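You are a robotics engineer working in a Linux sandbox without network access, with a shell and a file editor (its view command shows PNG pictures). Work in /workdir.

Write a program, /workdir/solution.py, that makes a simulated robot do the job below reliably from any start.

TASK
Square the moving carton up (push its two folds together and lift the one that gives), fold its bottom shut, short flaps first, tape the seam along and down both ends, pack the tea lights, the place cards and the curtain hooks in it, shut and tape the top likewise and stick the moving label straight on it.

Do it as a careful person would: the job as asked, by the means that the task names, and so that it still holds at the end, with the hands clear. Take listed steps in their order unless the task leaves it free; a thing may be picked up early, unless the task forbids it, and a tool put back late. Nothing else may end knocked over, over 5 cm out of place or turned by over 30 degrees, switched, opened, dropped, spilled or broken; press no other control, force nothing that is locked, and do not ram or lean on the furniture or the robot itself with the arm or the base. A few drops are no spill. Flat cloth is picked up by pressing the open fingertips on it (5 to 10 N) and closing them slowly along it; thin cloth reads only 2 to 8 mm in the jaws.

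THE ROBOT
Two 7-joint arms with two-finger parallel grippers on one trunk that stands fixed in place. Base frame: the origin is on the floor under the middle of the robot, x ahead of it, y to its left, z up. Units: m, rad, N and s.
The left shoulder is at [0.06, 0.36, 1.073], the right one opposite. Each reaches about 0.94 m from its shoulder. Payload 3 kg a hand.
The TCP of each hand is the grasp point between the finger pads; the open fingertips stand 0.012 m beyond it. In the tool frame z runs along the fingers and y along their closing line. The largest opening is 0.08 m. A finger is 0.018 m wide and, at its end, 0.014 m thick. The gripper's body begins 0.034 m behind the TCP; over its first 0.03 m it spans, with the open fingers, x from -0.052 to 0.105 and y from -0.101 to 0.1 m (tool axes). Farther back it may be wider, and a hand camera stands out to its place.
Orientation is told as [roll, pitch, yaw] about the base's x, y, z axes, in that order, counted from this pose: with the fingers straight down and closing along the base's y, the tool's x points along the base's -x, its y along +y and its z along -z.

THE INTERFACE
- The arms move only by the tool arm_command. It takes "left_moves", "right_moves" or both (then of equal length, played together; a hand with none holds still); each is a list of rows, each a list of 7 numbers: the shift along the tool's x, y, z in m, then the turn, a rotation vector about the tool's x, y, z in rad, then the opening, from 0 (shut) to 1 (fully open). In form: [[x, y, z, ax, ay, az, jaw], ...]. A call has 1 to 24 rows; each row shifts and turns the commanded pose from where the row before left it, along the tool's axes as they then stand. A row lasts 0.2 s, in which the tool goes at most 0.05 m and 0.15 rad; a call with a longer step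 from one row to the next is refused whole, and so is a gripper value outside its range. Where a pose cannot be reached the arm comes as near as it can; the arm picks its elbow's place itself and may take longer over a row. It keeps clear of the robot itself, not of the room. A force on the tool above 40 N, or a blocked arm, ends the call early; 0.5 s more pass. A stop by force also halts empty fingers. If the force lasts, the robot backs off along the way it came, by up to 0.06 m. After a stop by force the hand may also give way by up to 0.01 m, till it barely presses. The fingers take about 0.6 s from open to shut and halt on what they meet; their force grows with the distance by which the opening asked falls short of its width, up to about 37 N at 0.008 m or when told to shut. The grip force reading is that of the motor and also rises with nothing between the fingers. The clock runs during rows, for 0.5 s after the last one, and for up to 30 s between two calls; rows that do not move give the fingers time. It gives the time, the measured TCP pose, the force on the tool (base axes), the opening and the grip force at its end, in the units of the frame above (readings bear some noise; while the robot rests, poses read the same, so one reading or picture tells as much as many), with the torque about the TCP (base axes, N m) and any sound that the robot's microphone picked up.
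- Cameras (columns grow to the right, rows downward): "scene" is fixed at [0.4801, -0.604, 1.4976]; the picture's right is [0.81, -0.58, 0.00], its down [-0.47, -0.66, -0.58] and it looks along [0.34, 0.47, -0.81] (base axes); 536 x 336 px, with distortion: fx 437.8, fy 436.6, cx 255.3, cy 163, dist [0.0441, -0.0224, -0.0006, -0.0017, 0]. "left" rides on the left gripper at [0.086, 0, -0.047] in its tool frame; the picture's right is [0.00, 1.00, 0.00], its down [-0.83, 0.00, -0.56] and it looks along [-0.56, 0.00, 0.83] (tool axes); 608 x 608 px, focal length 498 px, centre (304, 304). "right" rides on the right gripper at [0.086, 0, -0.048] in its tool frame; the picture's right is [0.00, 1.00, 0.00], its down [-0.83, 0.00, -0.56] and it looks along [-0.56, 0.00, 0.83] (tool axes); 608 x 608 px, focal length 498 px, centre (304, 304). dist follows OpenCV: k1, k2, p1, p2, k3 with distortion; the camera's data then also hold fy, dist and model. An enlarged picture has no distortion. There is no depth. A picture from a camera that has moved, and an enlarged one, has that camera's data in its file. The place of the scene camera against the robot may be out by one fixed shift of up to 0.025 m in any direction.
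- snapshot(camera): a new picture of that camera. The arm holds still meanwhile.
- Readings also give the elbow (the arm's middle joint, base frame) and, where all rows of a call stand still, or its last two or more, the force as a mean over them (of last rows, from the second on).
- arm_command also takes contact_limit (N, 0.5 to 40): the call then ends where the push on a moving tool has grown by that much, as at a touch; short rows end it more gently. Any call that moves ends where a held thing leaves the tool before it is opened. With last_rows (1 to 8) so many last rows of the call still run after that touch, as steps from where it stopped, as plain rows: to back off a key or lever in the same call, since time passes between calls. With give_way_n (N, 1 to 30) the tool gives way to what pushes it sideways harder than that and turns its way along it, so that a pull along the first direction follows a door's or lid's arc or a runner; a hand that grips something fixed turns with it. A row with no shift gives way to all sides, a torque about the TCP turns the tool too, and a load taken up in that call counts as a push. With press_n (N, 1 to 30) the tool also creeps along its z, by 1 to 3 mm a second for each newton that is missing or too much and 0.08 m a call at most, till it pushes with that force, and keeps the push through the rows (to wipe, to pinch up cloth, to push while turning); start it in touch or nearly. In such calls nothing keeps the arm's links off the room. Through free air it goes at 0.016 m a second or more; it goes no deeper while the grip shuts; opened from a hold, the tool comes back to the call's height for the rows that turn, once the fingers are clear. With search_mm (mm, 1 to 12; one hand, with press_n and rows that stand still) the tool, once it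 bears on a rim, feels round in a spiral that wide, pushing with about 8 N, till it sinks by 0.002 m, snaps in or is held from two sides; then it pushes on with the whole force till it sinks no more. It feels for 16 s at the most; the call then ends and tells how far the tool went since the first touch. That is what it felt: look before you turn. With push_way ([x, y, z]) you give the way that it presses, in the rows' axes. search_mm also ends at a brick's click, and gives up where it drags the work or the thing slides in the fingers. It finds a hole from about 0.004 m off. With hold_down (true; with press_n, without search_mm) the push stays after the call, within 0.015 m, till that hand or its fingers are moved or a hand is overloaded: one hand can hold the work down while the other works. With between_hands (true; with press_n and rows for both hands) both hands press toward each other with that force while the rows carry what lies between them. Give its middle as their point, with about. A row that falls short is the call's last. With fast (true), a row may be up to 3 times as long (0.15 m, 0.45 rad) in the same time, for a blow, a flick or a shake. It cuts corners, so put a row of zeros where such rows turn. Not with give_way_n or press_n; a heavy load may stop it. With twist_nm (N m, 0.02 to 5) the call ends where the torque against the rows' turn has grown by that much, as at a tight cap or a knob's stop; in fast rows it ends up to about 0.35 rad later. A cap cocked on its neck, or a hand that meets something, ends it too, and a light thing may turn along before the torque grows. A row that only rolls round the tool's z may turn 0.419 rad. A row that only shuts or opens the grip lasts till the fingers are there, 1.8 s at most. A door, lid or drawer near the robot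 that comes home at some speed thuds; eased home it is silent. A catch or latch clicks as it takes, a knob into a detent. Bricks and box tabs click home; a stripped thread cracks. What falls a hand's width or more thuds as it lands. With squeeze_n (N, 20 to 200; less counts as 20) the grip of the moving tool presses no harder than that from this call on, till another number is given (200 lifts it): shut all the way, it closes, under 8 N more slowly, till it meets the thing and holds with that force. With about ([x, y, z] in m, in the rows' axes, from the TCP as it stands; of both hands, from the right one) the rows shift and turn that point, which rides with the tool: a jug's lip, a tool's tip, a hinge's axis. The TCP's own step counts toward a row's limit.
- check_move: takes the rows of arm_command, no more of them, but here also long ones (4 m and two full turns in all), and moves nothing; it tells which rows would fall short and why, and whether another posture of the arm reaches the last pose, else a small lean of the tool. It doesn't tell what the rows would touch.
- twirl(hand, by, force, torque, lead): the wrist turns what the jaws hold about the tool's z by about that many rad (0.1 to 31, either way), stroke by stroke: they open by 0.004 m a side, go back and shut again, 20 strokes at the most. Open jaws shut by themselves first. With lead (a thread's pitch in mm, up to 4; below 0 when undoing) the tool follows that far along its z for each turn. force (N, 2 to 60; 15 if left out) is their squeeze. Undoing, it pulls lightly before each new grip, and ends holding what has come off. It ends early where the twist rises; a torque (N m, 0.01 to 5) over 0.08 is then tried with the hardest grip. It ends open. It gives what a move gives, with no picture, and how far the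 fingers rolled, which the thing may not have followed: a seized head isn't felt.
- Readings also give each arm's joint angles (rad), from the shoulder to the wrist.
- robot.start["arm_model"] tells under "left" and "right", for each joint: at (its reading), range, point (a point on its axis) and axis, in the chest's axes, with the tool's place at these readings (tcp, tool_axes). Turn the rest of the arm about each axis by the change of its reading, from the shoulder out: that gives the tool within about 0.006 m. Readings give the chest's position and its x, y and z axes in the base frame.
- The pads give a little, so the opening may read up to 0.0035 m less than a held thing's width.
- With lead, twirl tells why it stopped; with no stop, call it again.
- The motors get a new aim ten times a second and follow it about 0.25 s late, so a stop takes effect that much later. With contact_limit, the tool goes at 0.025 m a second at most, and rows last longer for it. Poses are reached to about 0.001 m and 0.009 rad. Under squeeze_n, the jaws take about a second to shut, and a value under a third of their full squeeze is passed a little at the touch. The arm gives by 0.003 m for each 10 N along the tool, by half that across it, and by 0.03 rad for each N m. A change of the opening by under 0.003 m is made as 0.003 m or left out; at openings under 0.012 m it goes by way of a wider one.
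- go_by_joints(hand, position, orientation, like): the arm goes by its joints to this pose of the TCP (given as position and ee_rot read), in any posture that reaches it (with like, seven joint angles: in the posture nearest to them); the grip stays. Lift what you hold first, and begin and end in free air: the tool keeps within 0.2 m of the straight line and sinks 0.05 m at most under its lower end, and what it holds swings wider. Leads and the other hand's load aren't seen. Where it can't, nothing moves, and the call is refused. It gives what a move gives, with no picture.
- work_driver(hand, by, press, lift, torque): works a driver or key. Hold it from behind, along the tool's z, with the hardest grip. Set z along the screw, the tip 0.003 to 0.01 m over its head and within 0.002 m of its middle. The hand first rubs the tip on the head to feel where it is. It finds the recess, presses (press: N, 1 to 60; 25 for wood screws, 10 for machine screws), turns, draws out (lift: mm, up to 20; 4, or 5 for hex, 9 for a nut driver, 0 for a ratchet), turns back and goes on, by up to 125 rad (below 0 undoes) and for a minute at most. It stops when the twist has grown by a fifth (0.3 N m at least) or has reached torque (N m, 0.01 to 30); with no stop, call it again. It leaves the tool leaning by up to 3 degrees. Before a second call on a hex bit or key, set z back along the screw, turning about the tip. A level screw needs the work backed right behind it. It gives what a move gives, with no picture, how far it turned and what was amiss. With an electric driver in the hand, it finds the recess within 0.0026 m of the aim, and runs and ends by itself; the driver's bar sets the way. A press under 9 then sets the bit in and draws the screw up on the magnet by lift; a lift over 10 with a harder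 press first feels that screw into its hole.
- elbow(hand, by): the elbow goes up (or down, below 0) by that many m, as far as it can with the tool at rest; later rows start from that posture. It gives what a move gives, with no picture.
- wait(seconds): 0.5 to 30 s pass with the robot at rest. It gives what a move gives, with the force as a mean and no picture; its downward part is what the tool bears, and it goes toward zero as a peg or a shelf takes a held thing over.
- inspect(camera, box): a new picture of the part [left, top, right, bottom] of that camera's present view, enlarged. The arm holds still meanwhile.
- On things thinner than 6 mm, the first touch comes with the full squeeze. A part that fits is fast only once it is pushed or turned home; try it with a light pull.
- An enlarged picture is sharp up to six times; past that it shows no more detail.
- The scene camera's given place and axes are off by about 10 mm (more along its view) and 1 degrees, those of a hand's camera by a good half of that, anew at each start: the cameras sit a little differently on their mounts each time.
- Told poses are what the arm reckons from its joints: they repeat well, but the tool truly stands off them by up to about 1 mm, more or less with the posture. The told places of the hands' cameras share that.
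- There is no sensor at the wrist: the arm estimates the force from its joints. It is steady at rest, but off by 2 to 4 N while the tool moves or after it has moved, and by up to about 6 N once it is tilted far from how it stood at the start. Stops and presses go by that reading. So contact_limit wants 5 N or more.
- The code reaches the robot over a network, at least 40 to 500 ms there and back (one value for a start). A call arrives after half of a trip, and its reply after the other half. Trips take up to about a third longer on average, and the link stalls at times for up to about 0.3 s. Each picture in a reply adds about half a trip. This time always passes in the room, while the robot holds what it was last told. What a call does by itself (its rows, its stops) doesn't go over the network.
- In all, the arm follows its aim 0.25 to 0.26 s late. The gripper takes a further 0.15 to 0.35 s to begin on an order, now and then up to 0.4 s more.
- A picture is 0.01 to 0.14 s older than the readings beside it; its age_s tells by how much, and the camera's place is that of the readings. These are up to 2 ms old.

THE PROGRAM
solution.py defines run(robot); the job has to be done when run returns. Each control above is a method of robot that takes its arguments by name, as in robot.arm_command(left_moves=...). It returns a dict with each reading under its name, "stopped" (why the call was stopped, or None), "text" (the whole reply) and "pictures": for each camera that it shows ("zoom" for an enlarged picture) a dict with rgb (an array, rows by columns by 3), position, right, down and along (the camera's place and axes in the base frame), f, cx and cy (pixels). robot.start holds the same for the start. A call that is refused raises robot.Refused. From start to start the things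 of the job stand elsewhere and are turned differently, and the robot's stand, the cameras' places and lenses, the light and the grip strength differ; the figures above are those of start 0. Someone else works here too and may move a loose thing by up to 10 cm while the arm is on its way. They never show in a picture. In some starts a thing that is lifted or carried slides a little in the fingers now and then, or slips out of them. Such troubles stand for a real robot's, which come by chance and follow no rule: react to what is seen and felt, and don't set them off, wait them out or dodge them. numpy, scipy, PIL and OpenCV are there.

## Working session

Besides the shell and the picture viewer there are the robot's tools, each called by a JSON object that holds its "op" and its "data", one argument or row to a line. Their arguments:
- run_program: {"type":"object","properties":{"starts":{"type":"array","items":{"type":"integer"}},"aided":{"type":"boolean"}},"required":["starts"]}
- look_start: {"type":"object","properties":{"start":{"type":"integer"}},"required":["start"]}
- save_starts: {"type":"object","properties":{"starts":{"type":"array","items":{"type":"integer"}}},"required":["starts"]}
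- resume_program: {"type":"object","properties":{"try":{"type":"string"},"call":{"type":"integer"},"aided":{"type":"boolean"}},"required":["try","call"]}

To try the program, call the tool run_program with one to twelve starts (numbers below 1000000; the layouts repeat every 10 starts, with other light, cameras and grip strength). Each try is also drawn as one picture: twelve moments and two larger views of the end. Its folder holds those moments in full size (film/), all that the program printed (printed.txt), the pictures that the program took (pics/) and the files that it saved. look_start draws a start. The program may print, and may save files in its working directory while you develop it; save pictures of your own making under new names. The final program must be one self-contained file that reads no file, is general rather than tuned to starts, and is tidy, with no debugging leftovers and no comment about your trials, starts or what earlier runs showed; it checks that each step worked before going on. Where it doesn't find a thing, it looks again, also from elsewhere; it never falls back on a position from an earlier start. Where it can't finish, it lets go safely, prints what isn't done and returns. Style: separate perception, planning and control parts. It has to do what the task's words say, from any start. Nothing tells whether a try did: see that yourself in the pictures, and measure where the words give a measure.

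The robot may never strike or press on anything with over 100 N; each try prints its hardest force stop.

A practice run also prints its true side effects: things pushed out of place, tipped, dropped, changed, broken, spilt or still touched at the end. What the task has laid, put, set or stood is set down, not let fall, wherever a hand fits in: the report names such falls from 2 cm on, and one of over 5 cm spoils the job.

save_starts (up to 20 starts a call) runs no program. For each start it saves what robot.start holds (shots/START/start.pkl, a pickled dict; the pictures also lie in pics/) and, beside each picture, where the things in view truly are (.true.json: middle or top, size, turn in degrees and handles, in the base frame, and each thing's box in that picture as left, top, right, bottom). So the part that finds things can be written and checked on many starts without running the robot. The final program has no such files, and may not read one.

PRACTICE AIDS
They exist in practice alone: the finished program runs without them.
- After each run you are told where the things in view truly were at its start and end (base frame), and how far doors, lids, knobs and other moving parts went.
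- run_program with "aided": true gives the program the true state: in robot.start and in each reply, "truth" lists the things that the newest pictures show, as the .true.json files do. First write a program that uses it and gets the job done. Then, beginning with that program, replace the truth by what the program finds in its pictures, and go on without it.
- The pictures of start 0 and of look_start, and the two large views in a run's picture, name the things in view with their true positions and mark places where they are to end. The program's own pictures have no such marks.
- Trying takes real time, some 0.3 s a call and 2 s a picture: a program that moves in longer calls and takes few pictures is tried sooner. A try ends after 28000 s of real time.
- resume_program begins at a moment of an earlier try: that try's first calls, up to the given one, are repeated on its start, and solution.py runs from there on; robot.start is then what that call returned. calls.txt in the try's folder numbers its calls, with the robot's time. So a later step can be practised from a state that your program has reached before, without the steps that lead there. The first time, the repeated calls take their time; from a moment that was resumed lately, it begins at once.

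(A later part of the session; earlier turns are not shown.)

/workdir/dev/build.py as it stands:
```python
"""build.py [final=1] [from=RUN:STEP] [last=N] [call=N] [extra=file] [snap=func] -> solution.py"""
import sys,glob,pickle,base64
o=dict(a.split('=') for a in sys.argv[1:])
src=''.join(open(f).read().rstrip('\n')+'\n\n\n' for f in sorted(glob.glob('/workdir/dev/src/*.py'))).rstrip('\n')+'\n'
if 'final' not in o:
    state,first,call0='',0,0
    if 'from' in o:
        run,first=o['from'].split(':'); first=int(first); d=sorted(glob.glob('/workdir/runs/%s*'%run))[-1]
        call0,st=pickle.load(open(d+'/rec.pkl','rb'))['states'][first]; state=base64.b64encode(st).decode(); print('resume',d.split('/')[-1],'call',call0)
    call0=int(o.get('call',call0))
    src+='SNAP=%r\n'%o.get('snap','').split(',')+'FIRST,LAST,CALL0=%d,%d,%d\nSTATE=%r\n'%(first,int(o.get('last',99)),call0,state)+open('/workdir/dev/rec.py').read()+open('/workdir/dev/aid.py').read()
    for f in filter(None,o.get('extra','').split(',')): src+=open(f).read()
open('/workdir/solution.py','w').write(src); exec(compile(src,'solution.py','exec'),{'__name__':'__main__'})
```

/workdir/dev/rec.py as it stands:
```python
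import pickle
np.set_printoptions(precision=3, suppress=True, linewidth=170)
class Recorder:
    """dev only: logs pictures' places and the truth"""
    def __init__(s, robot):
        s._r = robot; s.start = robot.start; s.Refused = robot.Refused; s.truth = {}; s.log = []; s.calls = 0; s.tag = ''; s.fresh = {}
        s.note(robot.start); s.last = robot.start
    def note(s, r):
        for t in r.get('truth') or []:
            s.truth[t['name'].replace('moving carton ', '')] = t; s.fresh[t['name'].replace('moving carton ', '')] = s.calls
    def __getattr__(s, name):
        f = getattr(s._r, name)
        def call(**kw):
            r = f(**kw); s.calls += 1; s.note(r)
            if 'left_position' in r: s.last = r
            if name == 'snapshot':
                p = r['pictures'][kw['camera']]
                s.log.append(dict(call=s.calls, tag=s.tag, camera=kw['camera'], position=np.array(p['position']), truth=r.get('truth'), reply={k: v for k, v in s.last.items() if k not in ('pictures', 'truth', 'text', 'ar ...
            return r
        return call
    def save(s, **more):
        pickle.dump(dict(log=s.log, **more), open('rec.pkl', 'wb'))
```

View /workdir/v/a.png

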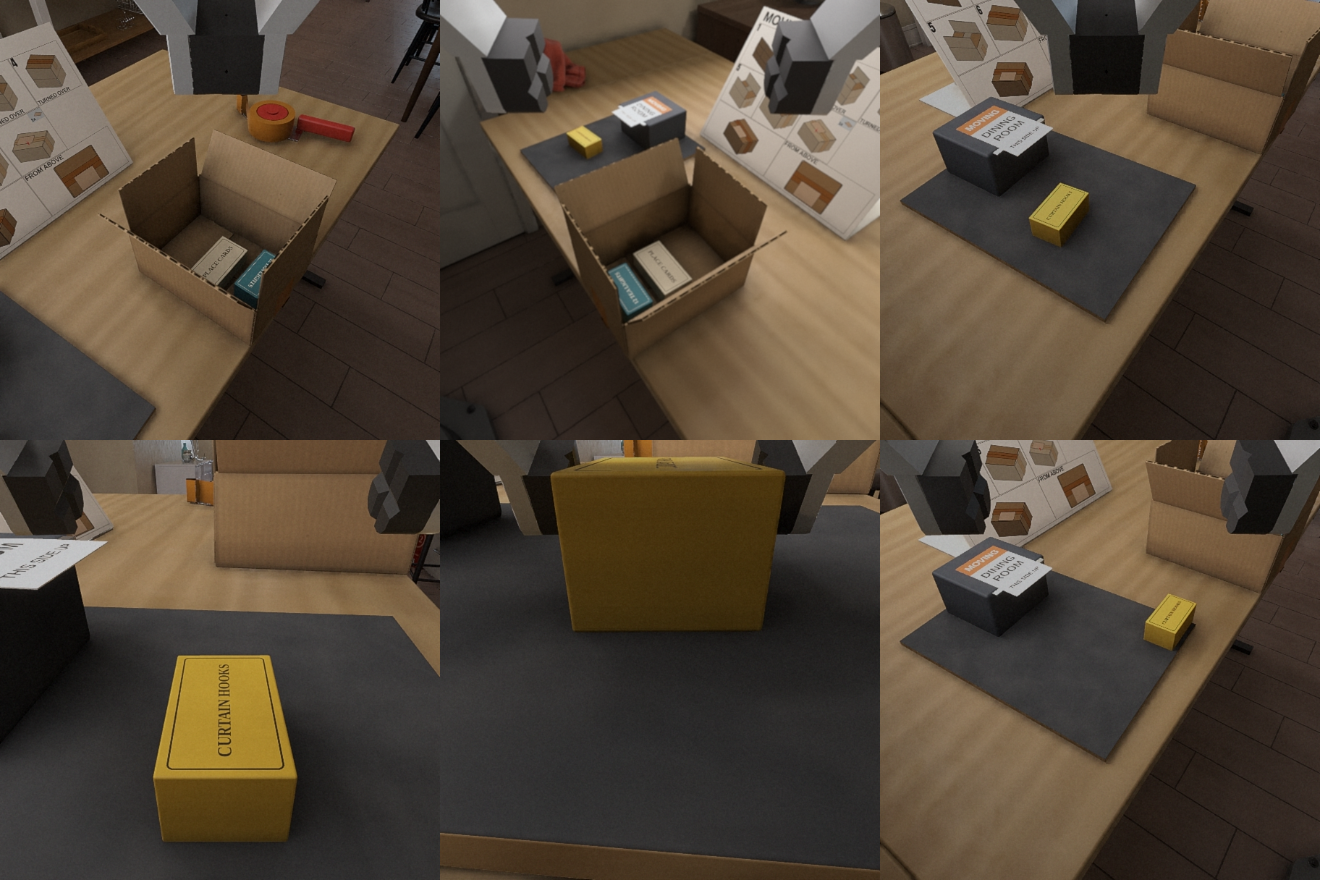

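```bash
cd /workdir && ls && ls dev && wc -l dev/src/* && diff -rq dev/src dev/src_121
```

```text
dev
pics
runs
shots
solution.py
start0
v
aid.py
att2.py
base0.py
build.py
cal
cf.py
e1.py
e2.py
e3.py
e4.py
ed.py
edge.py
fin.py
final_113.py
final_117.py
gl.sh
gs.py
gunlog.py
hard1.pkl
hard2.pkl
ik.py
kin.py
lay.py
lib1.py
lib2.py
lint.py
mk.py
mont.py
off.py
old_views.py
one.py
packcases1.pkl
packcases2.pkl
raw.py
rec.py
scn.py
show.py
src
src_080
src_085
src_092
src_096
src_097
src_102
src_107
src_112
src_113
src_117
src_121
sv.py
t1.py
t10.py
t11.py
t12.py
t13.py
t14.py
t15.py
t16.py
t17.py
t18.py
t19.py
t2.py
t20.py
t21.py
t22.py
t23.py
t24.py
t25.py
t26.py
t27.py
t28.py
t29.py
t3.py
t30.py
t31.py
t32.py
t33.py
t34.py
t35.py
t36.py
t37.py
t38.py
t39.py
t4.py
t40.py
t41.py
t42.py
t43.py
t44.py
t45.py
t46.py
t47.py
t48.py
t49.py
t5.py
t50.py
t51.py
t52.py
t53.py
t54.py
t55.py
t56.py
t6.py
t7.py
t8.py
t9.py
tilt.py
two.py
util.py
x1.py
x2.py
x3.py
x4.py
x5.py
x6.py
x7.py
x8.py
   152 dev/src/0a_geometry.py
   139 dev/src/0b_models.py
   261 dev/src/1a_views.py
   290 dev/src/1b_finders.py
   530 dev/src/2_planning.py
   171 dev/src/3_control.py
   707 dev/src/4_job.py
  2250 total
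```

```bash
cd /workdir && python3 dev/build.py final=1 && python3 dev/lint.py | grep -v 'top\|unused local'; wc -l solution.py; awk 'length>120' solution.py | wc -l; sed -n 1,330p solution.py
```

```text
unused ['run']
long lines 0 of 2250
2252 solution.py
0
"""Erect a moving carton, tape its bottom, pack it, tape its top and label it.

Parts: geometry, perception (what is where), planning (hand poses for each
step), control (arm motion) and the job, which looks, acts and checks in turn.
Lengths are in m and angles in degrees; poses are 4 x 4 matrices in the base frame.
"""
import itertools
from contextlib import suppress
from dataclasses import dataclass, replace
from functools import cached_property, lru_cache, partial

import cv2
import numpy as np
from numpy.linalg import inv, norm
from scipy.optimize import least_squares
from scipy.spatial.transform import Rotation


class Trouble(Exception):
    """A step did not go as planned."""


# ---------------------------------------------------------------------------
# Geometry
# ---------------------------------------------------------------------------

X, Y, Z = np.eye(3)
HANDS = ('left', 'right')
SIDE = {'left': 1, 'right': -1}


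def sin(degrees):
    return np.sin(np.radians(degrees))


def cos(degrees):
    return np.cos(np.radians(degrees))


def wrap(degrees, period=360):
    return (degrees + period / 2) % period - period / 2


def unit(vector):
    vector = np.asarray(vector, float)
    return vector / norm(vector, axis=-1, keepdims=True)


def frame(origin=(0, 0, 0), axes=np.eye(3)):
    pose = np.eye(4)
    pose[:3, :3], pose[:3, 3] = axes, origin
    return pose


def shift(x=0.0, y=0.0, z=0.0):
    return frame((x, y, z))


def rx(degrees):
    c, s = cos(degrees), sin(degrees)
    return frame(axes=[[1, 0, 0], [0, c, -s], [0, s, c]])


def ry(degrees):
    c, s = cos(degrees), sin(degrees)
    return frame(axes=[[c, 0, s], [0, 1, 0], [-s, 0, c]])


def rz(degrees):
    c, s = cos(degrees), sin(degrees)
    return frame(axes=[[c, -s, 0], [s, c, 0], [0, 0, 1]])


def nudge(change):
    """The pose for a shift (m) followed by a rotation vector (degrees)."""
    return frame(change[:3], cv2.Rodrigues(np.radians(change[3:6]))[0])


def slid(pose, values):
    """A pose shifted over the table and turned about the vertical."""
    return frame(place(pose) + (*values[:2], 0), rz(values[2])[:3, :3] @ pose[:3, :3])


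def apply(pose, points):
    points = np.asarray(points, float)
    return (points.reshape(-1, 3) @ pose[:3, :3].T + pose[:3, 3]).reshape(points.shape)


def place(pose):
    return pose[:3, 3].copy()


def heading(pose):
    return np.degrees(np.arctan2(pose[1, 0], pose[0, 0]))


def upside_down(pose):
    return pose[2, 2] < -0.5


def on_edge(pose):
    return abs(pose[2, 2]) < 0.5


def turn_between(first, second):
    """The rotation vector (rad, in the first pose's axes) that leads to the second."""
    return Rotation.from_matrix(first[:3, :3].T @ second[:3, :3]).as_rotvec()


def apart(first, second):
    """The distance and the angle between two poses."""
    return norm(place(first) - place(second)), np.degrees(norm(turn_between(first, second)))


def between(first, second, share):
    turn = Rotation.from_rotvec(share * turn_between(first, second)).as_matrix()
    return frame(place(first) + share * (place(second) - place(first)), first[:3, :3] @ turn)


def pointing(along, camera_side):
    """Tool axes with the fingers along one direction and the camera toward the other."""
    z = unit(along)
    x = unit(camera_side - z * np.dot(camera_side, z))
    return frame(axes=np.column_stack([x, np.cross(z, x), z]))


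def span(first, last, step):
    """Evenly spaced values from first to last, at most step apart."""
    return np.linspace(first, last, int(np.ceil(abs(last - first) / step - 1e-9)) + 1)


@dataclass
class Box:
    pose: np.ndarray
    size: tuple

    def distance(self, points):
        """How far each point lies outside the box (below 0 inside)."""
        beyond = np.abs(apply(inv(self.pose), points)) - np.array(self.size) / 2
        return norm(np.maximum(beyond, 0), axis=-1) + np.minimum(beyond.max(axis=-1), 0)

    def corners(self):
        signs = np.array(list(itertools.product((-1, 1), repeat=3)))
        return apply(self.pose, signs * np.array(self.size) / 2)


def box_from(pose, x, y, z):
    """The box that covers these ranges in the axes of a pose."""
    ranges = np.array([x, y, z], float)
    return Box(pose @ frame(ranges.mean(axis=1)), tuple(np.abs(ranges[:, 1] - ranges[:, 0])))


# ---------------------------------------------------------------------------
# What the things and the hands measure
# ---------------------------------------------------------------------------

TABLE = 0.74
BOARD_SIZE = (0.35, 0.26, 0.009)
BOARD_TOP = TABLE + BOARD_SIZE[2]
PACK_SIZES = {'tea lights': (0.082, 0.042, 0.042), 'place cards': (0.095, 0.052, 0.030),
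              'curtain hooks': (0.075, 0.045, 0.034)}
PACK_COLOURS = {'tea lights': 'teal', 'place cards': 'white', 'curtain hooks': 'yellow'}
LABEL_SIZE = (0.114, 0.076)
LABEL_HEIGHT = 0.824

# The carton: between the middles of its walls, and from the middle of a wall to its hinges.
LENGTH, WIDTH, FLAP, PLY = 0.223, 0.164, 0.080, 0.0035
LONG_HINGE, SHORT_HINGE, FACE = 0.051, 0.047, 0.049
STANDING, CLOSED = LONG_HINGE + FLAP, LONG_HINGE + PLY / 2
FLAT_WIDTH = 0.383
FLAPS = NEAR, FAR, LEFT, RIGHT = range(4)

# The tape gun, from the middle of its roller; it lies on its side, the handle toward -y.
ROLLER_RADIUS, ROLL_RADIUS, ROLL_CENTRE = 0.012, 0.0545, (-0.0605, -0.106)
HANDLE = (-0.045, -0.023), (-0.295, -0.166), (-0.017, 0.017)
PLATE = (-0.076, -0.076), (-0.076, -0.182), (-0.019, -0.182), (-0.008, -0.048), (0.003, -0.003), (-0.007, 0.003)
GRIP_SPOT, GUN_MIDDLE, GUN_HEIGHT = (-0.034, -0.185), (-0.05, -0.13, 0), TABLE + 0.029
HUB = shift(*ROLL_CENTRE)

# How the hub rests when the gun lies on either side, and when it stands on its tail and its roller or its roll.
GUN_LIES = [shift(z=GUN_HEIGHT), shift(z=GUN_HEIGHT) @ rx(4) @ ry(180),
            shift(z=TABLE + 0.0595) @ rx(6.8) @ ry(90), shift(z=TABLE + ROLL_RADIUS) @ rx(21.4) @ ry(-90)]

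OPENING, TIP, FINGER = 0.08, 0.012, 0.009
SHOULDER = {hand: np.array([0.06, 0.36 * SIDE[hand], 1.073]) for hand in HANDS}
CAMERA = shift(0.086, 0, -0.047) @ ry(-34.26) @ rz(90)


def hand_boxes(pose, gap, fingers=True):
    parts = [((-0.024, 0.024), (-0.101, 0.101), (-0.105, -0.034)),
             ((-0.052, 0.0), (-0.018, 0.018), (-0.080, -0.042)),
             ((0.0, 0.112), (-0.018, 0.018), (-0.080, -0.047)),
             ((-0.047, 0.047), (-0.047, 0.047), (-0.300, -0.105))]
    for side in (1, -1) if fingers else ():
        parts.append(((-FINGER, FINGER), (side * gap / 2, side * (gap / 2 + 0.014)), (-0.008, TIP)))
        parts.append(((-0.011, 0.011), (side * gap / 2, side * (gap / 2 + 0.024)), (-0.034, -0.008)))
    return [box_from(pose, *part) for part in parts]


def gun_boxes(pose):
    """Boxes that cover the handle, the roll and the head."""
    hub = pose @ HUB
    roll = [box_from(hub @ rz(turn), (-0.052, 0.052), (-0.0215, 0.0215), (-0.029, 0.024))
            for turn in (0, 45, 90, 135)]
    return [box_from(pose, *HANDLE), box_from(pose, (-0.05, 0.012), (-0.06, 0.012), (-0.029, 0.026)),
            Box(hub, (0.028, 0.028, 0.058)), *roll]


def feeder_box(label):
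    return box_from(label, (-0.034, 0.086), (-0.060, 0.060), (BOARD_TOP - LABEL_HEIGHT, 0))


def label_box(label):
    return Box(label, (*LABEL_SIZE, 0.0004))


@dataclass(frozen=True)
class Carton:
    """The opened carton: x runs along its seam and z toward the flaps called upper."""

    pose: np.ndarray
    corner: float = 90.0
    upper: tuple = (0.0, 0.0, 0.0, 0.0)
    lower: tuple = (0.0, 0.0, 0.0, 0.0)

    @property
    def ground(self):
        """The place on the table under the carton's middle."""
        return shift(z=TABLE - self.pose[2, 3]) @ self.pose

    @property
    def face(self):
        """The middle of the plane in which the upper flaps are hinged."""
        return self.pose @ shift(z=FACE)

    @property
    def loose_flaps(self):
        """The upper flaps that are neither pressed flat nor caught under a long one."""
        free = FLAPS if max(self.upper[LEFT:]) < 25 else (LEFT, RIGHT)
        return [flap for flap in free if self.upper[flap] < 89]

    @property
    def top(self):
        """The middle of the outside of the shut upper flaps."""
        return self.pose @ shift(z=CLOSED)

    def folded(self, angles):
        return replace(self, upper=tuple(angles.get(flap, old) for flap, old in enumerate(self.upper)))

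    def wall(self, flap):
        """A wall's middle, with x along it and y inward, and its length."""
        if flap in (NEAR, FAR):
            side = 1 if flap == FAR else -1
            return self.pose @ shift(side * LENGTH / 2) @ rz(self.corner + 90 - 90 * side), WIDTH
        side = 1 if flap == LEFT else -1
        middle = side * WIDTH / 2 * np.array([cos(self.corner), sin(self.corner)])
        return self.pose @ shift(*middle) @ rz(90 + 90 * side), LENGTH

    def flap_box(self, flap, end=1):
        wall, length = self.wall(flap)
        hinge = SHORT_HINGE if flap in (NEAR, FAR) else LONG_HINGE
        angle = (self.upper if end > 0 else self.lower)[flap]
        half = length / 2 - (0.0055 if flap in (NEAR, FAR) else 0.0015)
        return box_from(wall @ shift(z=end * hinge) @ rx(-end * angle),
                        (-half, half), (-PLY / 2, PLY / 2), (0, end * FLAP))

    def boxes(self):
        walls = []
        for flap in FLAPS:
            wall, length = self.wall(flap)
            height = 2 * (SHORT_HINGE if flap in (NEAR, FAR) else LONG_HINGE)
            walls.append(Box(wall, (length + (-PLY if flap in (NEAR, FAR) else PLY), PLY, height)))
        return walls + [self.flap_box(flap, end) for end in (1, -1) for flap in FLAPS]


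@dataclass
class Scene:
    """What lies on the table besides the carton."""

    table_edge: float
    board: Box
    label: np.ndarray
    gun: np.ndarray
    packs: dict

    def obstacles(self, without=None):
        packs = [box for name, box in self.packs.items() if name != without]
        gun = [] if without == 'gun' else gun_boxes(self.gun)
        return [self.board, feeder_box(self.label), label_box(self.label), *gun, *packs]


# ---------------------------------------------------------------------------
# Perception: laying the edges of a model onto pictures
# ---------------------------------------------------------------------------

# Each colour as the logarithms of red and of blue against green, and the level of green.
PALETTE = {'teal': (-0.40, 0.03, 135), 'white': (0.04, -0.11, 215), 'yellow': (0.16, -0.85, 200),
           'dark': (0.04, -0.04, 80), 'brown': (0.24, -0.36, 135), 'red': (0.90, -0.15, 80),
           'orange': (0.45, -0.70, 125)}


@lru_cache(maxsize=None)
def box_edges(size, step=0.004):
    """Points along the edges of a box, each with a second point a little farther along."""
    half, pairs = np.array(size) / 2, []
    for axis in range(3):
        count = min(int(size[axis] / step), 60)
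        along = np.outer((np.arange(count) + 0.5) / max(count, 1) * 2 - 1, np.eye(3)[axis])
        for signs in itertools.product((-1, 1), repeat=2):
            points = (np.insert(signs, axis, 0) + along) * half
            pairs.append(np.stack([points, points + 0.001 * np.eye(3)[axis]], axis=1))
    return np.vstack(pairs)


def ring(pose, radius):
    """The same for a circle round the z axis of a pose."""
    angles = np.linspace(0, 360, int(1600 * radius), endpoint=False)[:, None] + (0, 1)
    return apply(pose, np.stack([radius * cos(angles), radius * sin(angles), 0 * angles], axis=-1))


def line(first, last):
    """The same for a straight line."""
    points = np.linspace(first, last, max(2, round(norm(np.subtract(last, first)) / 0.004 + 0.1)))
    return np.stack([points, points + 0.001 * unit(points[-1] - points[0])], axis=1)


@dataclass
class Shape:
    """The edges that a thing shows, the boxes that may hide them, and points that have its colour."""
```

```bash
cd /workdir && sed -n 330,850p solution.py
```

```text
    edges: np.ndarray
    solids: list
    colour: str = None
    spots: np.ndarray = None

    @classmethod
    def of(cls, boxes, *lines, **paint):
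        return cls(np.vstack([apply(box.pose, box_edges(box.size)) for box in boxes] + list(lines)), boxes, **paint)

    def at(self, pose):
        return Shape(apply(pose, self.edges), [Box(pose @ box.pose, box.size) for box in self.solids],
                     self.colour, self.colour and apply(pose, self.spots))


class View:
    """A picture of a hand's camera, with the place that it was taken from."""

    DIRECTIONS = 12

    def __init__(self, picture, hand, hands, mount, scale=1.0):
        self.hand = hand
        self.rgb = cv2.resize(np.ascontiguousarray(picture['rgb'], np.uint8), None, fx=scale, fy=scale,
                              interpolation=cv2.INTER_AREA)
        self.f, self.centre = scale * picture['f'], scale * np.array([picture['cx'], picture['cy']]) - 0.5
        axes = np.column_stack([picture[name] for name in ('right', 'down', 'along')])
        self.told = frame(picture['position'], Rotation.from_matrix(axes).as_matrix())
        self.remount(mount)
        self.robot = [Box(box.pose, tuple(np.add(box.size, 0.006))) for state in hands.values()
                      for box in hand_boxes(*state) if box.distance(place(self.told)) > 0.02]
        self.tones = cv2.GaussianBlur(np.log(self.rgb.astype(np.float32) + 20), (0, 0), 0.7)
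        self._edge_maps = {}

    def remount(self, mount):
        self.pose = self.told @ mount
        self.inverse = inv(self.pose)
        self.eye = place(self.pose)

    def pixels(self, points):
        local = apply(self.inverse, points)
        return self.centre + self.f * local[..., :2] / np.maximum(local[..., 2:], 1e-3)

    def rays(self, pixels):
        """The directions of pixels, in the camera's axes."""
        return unit(np.insert((np.reshape(pixels, (-1, 2)) - self.centre) / self.f, 2, 1, axis=1))

    def clear_of(self, points, solids):
        """Which points have none of the solids before them."""
        clear = np.ones(len(points), bool)
        for box in solids:
            inverse, half = inv(box.pose), np.array(box.size)[:, None] / 2 - 0.00015
            start = apply(inverse, points[clear]).T
            way = apply(inverse, self.eye)[:, None] - start + 1e-12
            first, second = (-half - start) / way, (half - start) / way
            enter, leave = np.minimum(first, second).max(axis=0), np.maximum(first, second).min(axis=0)
            clear[clear] = np.maximum(enter, 0) >= np.minimum(leave, 1)
        return clear

    @cached_property
    def free(self):
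        """The pixels that show no hand and are not at the picture's rim."""
        mask = np.zeros(self.rgb.shape[:2], np.uint8)
        mask[4:-4, 4:-4] = 1
        for box in self.robot:
            points = apply(box.pose, box_edges(box.size)[:, 0])
            points = points[apply(self.inverse, points)[:, 2] > 0.02]
            if len(points):
                cv2.fillConvexPoly(mask, cv2.convexHull(self.pixels(points).astype(np.int32)), 0)
        return mask > 0

    def lookup(self, pixels):
        """The rows and columns of pixels; those outside the picture go to its rim."""
        columns, rows = np.moveaxis(np.clip(np.rint(pixels), 0, np.array(self.rgb.shape[1::-1]) - 1).astype(int), -1, 0)
        return rows, columns

    def sees(self, points, solids=()):
        """Which points lie in the picture with no solid and no hand before them."""
        seen = self.free[self.lookup(self.pixels(points))]
        seen[seen] = self.clear_of(points[seen], solids)
        return seen

    @cached_property
    def colours(self):
        """For each pixel the number of the nearest colour of the palette."""
        red, green, blue = np.moveaxis(np.log(cv2.GaussianBlur(self.rgb, (0, 0), 1.5).astype(np.float32) + 5), -1, 0)
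        return np.argmin([(red - green - r) ** 2 + (blue - green - b) ** 2 + 0.2 * (green - float(np.log(level))) ** 2
                          for r, b, level in PALETTE.values()], axis=0).astype(np.uint8)

    def coloured(self, points, colour):
        where = self.lookup(self.pixels(points))
        return (self.colours[where] == list(PALETTE).index(colour)) & self.free[where]

    def sample(self, image, pixels):
        pixels = np.asarray(pixels, np.float32)
        grid = pixels.reshape(len(pixels), -1, 2)
        values = cv2.remap(image, grid, None, cv2.INTER_LINEAR, borderMode=cv2.BORDER_REPLICATE)
        return values.reshape(*pixels.shape[:-1], -1)

    def edge_maps(self, blur):
        """For each direction, how much more plainly than by chance the pixels lie near an edge across it.

        To save memory, the maps hold hundredths in bytes, and the more blurred ones every second pixel.
        """
        if blur not in self._edge_maps:
            tones, every, maps = cv2.GaussianBlur(self.tones, (0, 0), 0.8), 1 if blur < 3 else 2, []
            gx, gy = (cv2.Sobel(tones, -1, *order) / 8 for order in ((1, 0), (0, 1)))
            xx, xy, yy = (np.einsum('ijk,ijk->ij', a, b) for a, b in ((gx, gx), (gx, gy), (gy, gy)))
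            for angle in np.arange(self.DIRECTIONS) * 180 / self.DIRECTIONS:
                c, s = float(cos(angle)), float(sin(angle))
                across = np.maximum(c * c * xx + 2 * c * s * xy + s * s * yy, 0)
                strength = np.maximum(np.sqrt(across) - 1.5 * np.sqrt(np.maximum(xx + yy - across, 0)) - 0.006, 0)
                plain = self.free * strength / (strength + 0.03)
                excess = (cv2.GaussianBlur(plain, (0, 0), blur) - cv2.blur(plain, (12 * blur + 1,) * 2)) * blur ** 0.5
                maps.append(np.rint(np.clip(100 * excess * self.free, -127, 127)[::every, ::every]).astype(np.int8))
            self._edge_maps[blur] = np.stack(maps), every
        return self._edge_maps[blur]

    def agreement(self, edges, blur):
        """How well each edge point lies on an edge of the picture."""
        (maps, every), pixels = self.edge_maps(blur), self.pixels(edges)
        along = pixels[..., 1, :] - pixels[..., 0, :]
        direction = np.rint(np.arctan2(-along[..., 0], along[..., 1]) * self.DIRECTIONS / np.pi).astype(int)
        rows, columns = self.lookup(pixels[..., 0, :] + (every - 1) / 2)
        return maps[direction % self.DIRECTIONS, rows // every, columns // every] / 100

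    def nearest_edges(self, edges, reach):
        """For each edge point a pixel on the picture's edge within reach, the way across it and its plainness."""
        pixels, ahead = self.pixels(edges).swapaxes(0, 1)
        along = unit(ahead - pixels + 1e-9)
        across, offsets = along[:, ::-1] * (1, -1), np.arange(-reach - 2, reach + 2.1, 0.5)
        tones = sum(self.sample(self.tones, (pixels + step * along)[:, None] + offsets[:, None] * across[:, None])
                    for step in (-2, -1, 0, 1, 2)) / 5
        slope = norm(tones[:, 2:] - tones[:, :-2], axis=-1)
        before, middle, after = slope[:, :-2], slope[:, 1:-1], slope[:, 2:]
        plainness = np.maximum(middle - 0.012, 0)
        plainness = (middle >= before) * (middle > after) * plainness / (plainness + 0.03)
        best = np.arange(len(edges)), np.argmax(plainness * np.exp(-(offsets[2:-2] / reach) ** 2), axis=1)
        fraction = (after - before)[best] / np.maximum((2 * middle - before - after)[best], 1e-6) / 4
        found = offsets[2:-2][best[1]] + np.clip(fraction, -0.25, 0.25)
        return pixels + found[:, None] * across, across, plainness[best]


def shown(view, shape, others):
    return view.sees(shape.edges[:, 0], [*shape.solids, *others])


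def changed(points, changes):
    """Points after each of some changes of pose, in portions."""
    for part in np.array_split(changes, len(changes) * points.size // 100000 + 1):
        moved = points.reshape(-1, 3) @ part[:, :3, :3].swapaxes(1, 2) + part[:, None, :3, 3]
        yield moved.reshape(len(part), *points.shape)


def cover(views, shape, changes):
    """How many of a shape's spots show its colour after each change of its pose."""
    return np.concatenate([sum(view.coloured(spots, shape.colour).sum(axis=1) for view in views)
                           for spots in changed(shape.spots, changes)])


def search(views, shape, changes, blur, count=120):
    """How well a shape's edges agree with the pictures after each change of its pose."""
    scores, edges = np.zeros(len(changes)), shape.edges[::len(shape.edges) // count + 1]
    for view in views:
        outer = edges[view.clear_of(edges[:, 0], shape.solids)]
        scores += np.concatenate([view.agreement(moved, blur).sum(axis=1) for moved in changed(outer, changes)])
    return scores


def slides(pose, reach, step, turn, turn_step):
    """Changes that slide a pose over the table and turn it about the vertical."""
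    spots = [spot for spot in itertools.product(span(-reach, reach, step), repeat=2) if np.hypot(*spot) < reach + step]
    turns = np.array([frame(place(pose)) @ rz(angle) @ frame(-place(pose)) for angle in span(-turn, turn, turn_step)])
    changes = np.repeat(turns[None], len(spots), axis=0)
    changes[:, :, :2, 3] += np.array(spots)[:, None]
    return changes.reshape(-1, 4, 4)


def merit(views, shape, others, blur):
    """How well a shape agrees with the pictures; an edge that does not show counts against it."""
    return sum((view.agreement(shape.edges[shown(view, shape, others)], blur) - 0.1).sum() for view in views)


def support(views, shape, others):
    """The share of a shape's edges in view that the pictures bear out."""
    hits = []
    for view in views:
        edges = shape.edges[shown(view, shape, others)]
        if len(edges):
            found, _, plainness = view.nearest_edges(edges, 2)
            hits.extend(plainness * (norm(found - view.pixels(edges[:, 0]), axis=1) < 1.5))
    return np.sum(hits) / (len(hits) + 20)


def refine(views, model, spread, others, reaches=(5, 3, 2, 2), start=None):
    """The values for which a model's edges lie best on those of the pictures.

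    The model makes a shape from the values; the spread tells how far from 0 each is likely to be.
    """
    spread = np.array(spread, float)
    values = np.zeros(len(spread)) if start is None else start
    for reach in reaches:
        shape, pairs = model(values), []
        for view in views:
            seen = shown(view, shape, others)
            if seen.any():
                pairs.append((view, seen, *view.nearest_edges(shape.edges[seen], reach)))

        def misses(values):
            points = model(values).edges[:, 0]
            return np.concatenate([[]] + [((view.pixels(points[seen]) - found) * across).sum(axis=1)
                                          for view, seen, found, across, _ in pairs])

        miss, plainness = misses(values), np.concatenate([[]] + [pair[-1] for pair in pairs])
        slopes = np.column_stack([(misses(values + step) - miss) * 100 for step in np.diag(spread) / 100])
        step = np.zeros(len(values))
        for _ in range(8):
            weights = 0.1 * plainness / (1 + ((miss + slopes @ step) / (0.35 * reach)) ** 2)
            step = -np.linalg.solve(slopes.T * weights @ slopes + np.eye(len(step)),
                                    slopes.T * weights @ miss + values / spread)
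        values = values + step * spread
    return values


# ---------------------------------------------------------------------------
# Perception: how the cameras sit on the hands
# ---------------------------------------------------------------------------

MOUNT_SPREAD = np.tile([0.005, 0.005, 0.007, 0.5, 0.5, 0.5], 2)


def remount(views, values):
    """Give the views the mounts that six values for each hand's camera stand for."""
    mounts = {hand: nudge(values[6 * index:][:6]) for index, hand in enumerate(HANDS)}
    for view in views:
        view.remount(mounts[view.hand])
    return mounts


def matched_rays(views):
    """For each pair of views, the rays of the features that both show."""
    sift, features, pairs = cv2.SIFT_create(2500, contrastThreshold=0.015), [], []
    for view in views:
        points, traits = sift.detectAndCompute(cv2.cvtColor(view.rgb, cv2.COLOR_RGB2GRAY), None)
        if len(points) > 2:
            features.append((view, view.rays([point.pt for point in points]), traits))
    for (first, first_rays, first_traits), (second, second_rays, second_traits) in itertools.combinations(features, 2):
        matches = cv2.BFMatcher().knnMatch(first_traits, second_traits, k=2)
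        index = np.array([(a.queryIdx, a.trainIdx) for a, b in matches if a.distance < 0.75 * b.distance])
        if len(index):
            pairs.append((first, second, first_rays[index[:, 0]], second_rays[index[:, 1]]))
    return pairs


def mounts_by_features(views):
    """How far each camera sits off its told place: its rays must meet those of the other views."""
    def misses(scaled, pairs):
        remount(views, scaled * MOUNT_SPREAD)
        for first, second, first_rays, second_rays in pairs:
            rays = first_rays @ first.pose[:3, :3].T, second_rays @ second.pose[:3, :3].T
            normals = np.cross(second.eye - first.eye, rays)
            yield first.f * np.sum(normals[0] * rays[1], axis=1) / np.hypot(*norm(normals, axis=2))

    def residuals(scaled, pairs):
        return np.concatenate([miss / np.sqrt(max(len(miss) / 20, 1)) for miss in misses(scaled, pairs)] + [scaled])

    matches, scaled = matched_rays(views), np.zeros(12)
    for gate in (20, 6, 2.5, 2):
        pairs = [(first, second, first_rays[abs(miss) < gate], second_rays[abs(miss) < gate])
                 for (first, second, first_rays, second_rays), miss in zip(matches, misses(scaled, matches))]
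        scaled = least_squares(residuals, scaled, args=(pairs,), loss='soft_l1', f_scale=gate / 4).x
    return scaled * MOUNT_SPREAD


def mounts_by_edges(views, rough, poses, others):
    """The mounts with which all pictures of the things at these poses agree best."""
    def model(values):
        remount(views, values)
        shapes = [SHAPES[name].at(slid(poses[name], change)) for name, change in zip(poses, values[12:].reshape(-1, 3))]
        return Shape(np.vstack([shape.edges for shape in shapes]), [box for shape in shapes for box in shape.solids])

    spread = [*MOUNT_SPREAD, *(0.01, 0.01, 3) * len(poses)]
    return refine(views, model, spread, others, (8, 6, 4, 3, 2, 2), np.append(rough, np.zeros(3 * len(poses))))[:12]


# ---------------------------------------------------------------------------
# Perception: finding the things
# ---------------------------------------------------------------------------

class NotSeen(Trouble):
    """The pictures do not show a thing."""


def grid(xs, ys, z):
    return np.array([(x, y, z) for x in xs for y in ys])


def outline(*corners):
    return np.vstack([line(*ends) for ends in itertools.pairwise(corners)])


def block_shape(size, colour):
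    spots = grid(np.linspace(-0.42, 0.42, 4), (-0.36, 0.36), 0.5) * size
    return Shape.of([Box(np.eye(4), size)], colour=colour, spots=spots)


def gun_shapes():
    """The tape gun from the side of its roll, from the side of its steel plate, and on edge."""
    handle = box_from(np.eye(4), *(np.add(ends, (0.001, -0.001)) for ends in HANDLE))
    rim, core = (ring(HUB @ shift(z=0.024), radius) for radius in (ROLL_RADIUS, 0.038))
    red = grid([GRIP_SPOT[0]], (-0.19, -0.22, -0.25, -0.285), 0.017)
    red_hub = apply(HUB, grid((-0.024, 0.02), (-0.02, 0.02), 0.024))
    roll_side = Shape.of([handle], rim, core, ring(HUB @ shift(z=0.029), 0.014), ring(shift(z=0.025), ROLLER_RADIUS),
                         colour='red', spots=np.vstack([red, red_hub]))
    plate = outline(*[(x, y, -0.029) for x, y in PLATE + PLATE[:1]])
    rings = np.vstack([rim, core]) * (1, 1, -1)
    beside_plate = rings[rings[:, 0, 0] < PLATE[0][0] - 0.004]
    plate_side = Shape.of([handle], plate, beside_plate, rim[rim[:, 0, 0] > ROLL_CENTRE[0] + 0.025],
                          colour='red', spots=np.vstack([red, red_hub[:2]]) * (1, 1, -1))
    standing = Shape.of([handle], plate, beside_plate, rim, core, colour='red', spots=red * (1, 1, 0))
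    standing.solids += [Box(HUB @ rz(turn), (0.076, 0.076, 0.047)) for turn in (0, 30, 60)]
    return roll_side, plate_side, standing


def flat_shape():
    """The flat carton's upper layer, a short and a long wall with two flaps each; the slits count most."""
    lines = []
    for body, reach, fold, flap, slit, low in ((0.047, 0.128, 0.1913, 0.1875, 0.0329, 0.0065),
                                               (0.051, 0.132, -0.1913, -0.1875, 0.0277, 0.0112)):
        lines += [line((-body, fold, low), (body, fold, low)), line((-reach, flap, 0.002), (-reach, slit, 0.002))]
        for side in (1, -1):
            corners = np.array([(body, flap, low), (reach, flap, low), (reach, slit, 0.012), (body, slit, 0.012)])
            corners[:, 0] *= side
            lines += [outline(*corners)] + 3 * [line(*corners[2:])]
    return Shape.of([], *lines)


SHAPES = {'board': block_shape(BOARD_SIZE, 'dark'), 'label': block_shape((*LABEL_SIZE, 0.0004), 'white'),
          'flat carton': flat_shape(),
          'tape': Shape.of([], *(line((-0.1, y, 0), (0.1, y, 0)) for y in (-0.024, 0.024))),
          **dict(zip(('tape gun', 'plate side', 'gun on edge'), gun_shapes())),
          **{name: block_shape(size, PACK_COLOURS[name]) for name, size in PACK_SIZES.items()}}


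def candidates(views, shape, pose, reach, turn, count, others=()):
    """The likeliest poses of a shape that has slid over the table from a pose, but not into other things."""
    placed, size = shape.at(pose), norm(np.ptp(shape.edges[:, 0], axis=0)) / 2
    blur = 3 if size < 0.1 else 6 if reach > 0.05 else 4
    step = 0.0015 * blur * min(1, 1500 * max(norm(view.eye - place(pose)) / view.f for view in views))
    changes = slides(pose, reach, step, turn, np.degrees(1.3 * step / size))
    for box in others:
        changes = changes[box.distance((changes @ pose)[:, :3, 3]) > 0.01]
    if shape.colour:
        counts = cover(views, placed, changes)
        changes = changes[np.argsort(-counts)[:min(8000 // len(views), np.sum(counts >= 0.6 * counts.max()))]]
    scores, poses = search(views, placed, changes, blur), changes @ pose
    ends = poses[:, :3, 3] + size * np.array([1, -1])[:, None, None] * poses[:, :3, 0]
    for _ in range(count):
        best = np.argmax(scores)
        yield poses[best]
        scores[norm(ends - ends[:, best, None], axis=-1).max(axis=0) < 3 * step] = -np.inf


def fit(views, shape, pose, others):
    """The pose next to a rough one; a fine search tells close parallel edges apart."""
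    def refined(start, reaches):
        best = refine(views, lambda values: shape.at(slid(start, values)), (0.01, 0.01, 5), others, reaches)
        return slid(start, best)

    pose = refined(pose, (8, 6, 4))
    changes = slides(pose, 0.005, 0.001, 0, 1)
    return refined(changes[np.argmax(search(views, shape.at(pose), changes, 1, 300))] @ pose, (2, 2))


def require(views, name, shape, others, least):
    """Make sure that the pictures bear out a shape's edges and its colour."""
    share = support(views, shape, others)
    if shape.colour:
        hits = [view.coloured(shape.spots, shape.colour)[view.sees(shape.spots, others)] for view in views]
        share *= min(1, 2 * sum(map(np.sum, hits)) / max(sum(map(len, hits)), 3))
    if share < least:
        raise NotSeen(f'the {name} cannot be seen')


def find(views, name, guess, reach, turn, others=(), shape=None, least=0.5):
    """The pose of a thing that lies within some distance and angle of a guess."""
    shape = shape or SHAPES[name]
    fits = [fit(views, shape, rough, others) for rough in candidates(views, shape, guess, reach, turn, 4, others)]
    best = max(fits, key=lambda pose: merit(views, shape.at(pose), others, 1))
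    require(views, name, shape.at(best), others, least)
    return best


def find_table_edge(views, board):
    xs = board[0, 3] + span(-0.3, -0.18, 0.002)
    edge = Shape.of([], line((0, -0.5, TABLE), (0, 0.35, TABLE)))
    return xs[np.argmax(search(views, edge, np.array([shift(x) for x in xs]), 3))]


def find_all(views):
    """The cameras' mounts, the scene and the flat carton; the things are first found with rough mounts."""
    rough, roughly = mounts_by_features(views), partial(find, views, least=0.2)
    remount(views, rough)
    board = roughly('board', shift(0.8, 0.15, BOARD_TOP - BOARD_SIZE[2] / 2), 0.22, 30)
    label = roughly('label', board @ shift(0.08, 0, LABEL_HEIGHT - board[2, 3]), 0.1, 25)
    others = [feeder_box(label)]
    poses = {'board': board, 'label': label,
             'tape gun': roughly('tape gun', shift(0.9, -0.55, GUN_HEIGHT) @ rz(-90), 0.25, 55),
             'flat carton': roughly('flat carton', shift(0.75, -0.24, TABLE), 0.2, 35)}
    for name, size in PACK_SIZES.items():
        poses[name] = roughly(name, board @ shift(-0.06, 0, (BOARD_SIZE[2] + size[2]) / 2), 0.17, 90, others)
    mounts = remount(views, mounts_by_edges(views, rough, poses, others))
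    poses = {name: fit(views, SHAPES[name], pose, others) for name, pose in poses.items()}
    for name, pose in poses.items():
        require(views, name, SHAPES[name].at(pose), () if name == 'label' else others, 0.5)
    scene = Scene(find_table_edge(views, board), Box(poses['board'], BOARD_SIZE), poses['label'], poses['tape gun'],
                  {name: Box(poses[name], size) for name, size in PACK_SIZES.items()})
    return mounts, scene, poses['flat carton']


def find_pack(views, name, guess, reach, turn, others):
    shape = block_shape(guess.size, PACK_COLOURS[name])
    return Box(find(views, name, guess.pose, reach, turn, others, shape), guess.size)


def require_footing(pack, board):
    """Make sure that a pack was found at the height of what lies under it."""
    level = BOARD_TOP if board.distance([*pack.pose[:2, 3], BOARD_TOP]) < 0.001 else TABLE
    if abs(pack.pose[2, 3] - pack.size[2] / 2 - level) > 0.001:
        raise NotSeen('a pack does not lie where it seems to')
    return pack


def find_stray_pack(views, name, around, board, others):
    """A pack anywhere around a place, on the board or on the table, on its back or on its side."""
    length, width, height = PACK_SIZES[name]
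    found = []
    for size, level in itertools.product(((length, width, height), (length, height, width)), (BOARD_TOP, TABLE)):
        shape = block_shape(size, PACK_COLOURS[name])
        with suppress(NotSeen):
            pose = find(views, name, shift(*around[:2], level + size[2] / 2), 0.25, 90, others, shape)
            found.append((support(views, shape.at(pose), others), require_footing(Box(pose, size), board)))
    if not found:
        raise NotSeen(f'the {name} cannot be seen')
    return max(found, key=lambda entry: entry[0])[1]


def find_gripped_pack(views, name, guess):
    """A pack between the fingers, in whose shade its colour tells little."""
    return find(views, name, guess.pose, 0.045, 3, shape=block_shape(guess.size, None), least=0)


def find_gun(views, guess, reach, turn, others=()):
    """The gun with the same side up as in a guess, and how well the pictures bear it out."""
    side = 'gun on edge' if on_edge(guess) else 'plate side' if upside_down(guess) else 'tape gun'
    shape = SHAPES[side].at(inv(HUB))
    hub = find(views, 'tape gun', guess @ HUB, reach, turn, others, shape, 0.58 if side == 'tape gun' else 0.42)
    return hub @ inv(HUB), support(views, shape.at(hub), others)


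def find_stray_gun(views, others):
    """The gun anywhere on the right half of the table, turned any way and with any side up."""
    found = []
    for lie in GUN_LIES:
        with suppress(NotSeen):
            found.append(find_gun(views, shift(0.76, -0.48) @ lie @ inv(HUB), 0.4, 180, others))
    if not found:
        raise NotSeen('the tape gun cannot be seen')
    return max(found, key=lambda entry: entry[1])[0]


def find_held_gun(views, hand, grip):
    """The pose of the gun in the hand; it may have slid or swung between the jaws since it was taken with a grip."""
    def slipped(values):
        return hand @ frame(values[:3]) @ ry(values[3]) @ inv(grip)

    shape, guess = replace(SHAPES['plate side'], colour=None), hand @ inv(grip)
    slips = list(itertools.product(span(-0.03, 0.03, 0.004), [0], span(-0.012, 0.028, 0.004), span(-21, 21, 1.5)))
    scores = search(views, shape.at(guess), np.array([slipped(values) for values in slips]) @ inv(guess), 3)
    values = refine(views, lambda values: shape.at(slipped(values)), (0.02, 0.001, 0.008, 10), (), (6, 4, 3, 2, 2),
                    np.array(slips[np.argmax(scores)]))
    require(views, 'tape gun', shape.at(slipped(values)), (), 0.4)
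    return slipped(values * (1, 0, 1, 1))


def fit_carton(views, carton, reaches):
    def changed_by(values):
        return replace(carton, pose=slid(carton.pose, values), corner=carton.corner + values[3],
                       upper=tuple(carton.upper + values[4:]))

    spread = [0.01, 0.01, 5, 3] + [6 if flap in carton.loose_flaps else 0.01 for flap in FLAPS]
    return changed_by(refine(views, lambda values: Shape.of(changed_by(values).boxes()), spread, (), reaches))


def find_carton(views, guess):
    """The carton near a guess; two views also tell a flap that stands quite otherwise."""
    def worth(carton):
        return merit(views, Shape.of(carton.boxes()), (), 2)

    shape = Shape.of(replace(guess, pose=np.eye(4)).boxes())
    poses = [guess.pose, *candidates(views, shape, guess.pose, 0.025, 10, 2),
             *candidates(views, shape, guess.pose, 0.12, 30, 2)]
    carton = max((fit_carton(views, replace(guess, pose=pose), (8, 6, 4)) for pose in poses), key=worth)
    if len(views) > 1:
        carton = max([carton] + [fit_carton(views, replace(carton, corner=carton.corner + change), (6, 4, 3))
                                 for change in (-5, 5)], key=worth)
        for flap in FLAPS[::-1]:
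            if flap in carton.loose_flaps:
                other = max((carton.folded({flap: angle}) for angle in span(-40, 84, 4)), key=worth)
                carton = other if worth(other) > worth(carton) + 5 else carton
    carton = fit_carton(views, carton, (4, 3, 2, 2))
    distance, angle = apart(carton.pose, guess.pose)
    require(views, 'carton', Shape.of(carton.boxes()), (), 0.25 if distance < 0.015 and angle < 5 else 0.36)
    return carton


# ---------------------------------------------------------------------------
# Planning
# ---------------------------------------------------------------------------

TABLE_BOX = box_from(np.eye(4), (0, 2), (-1, 1), (0, TABLE))
```

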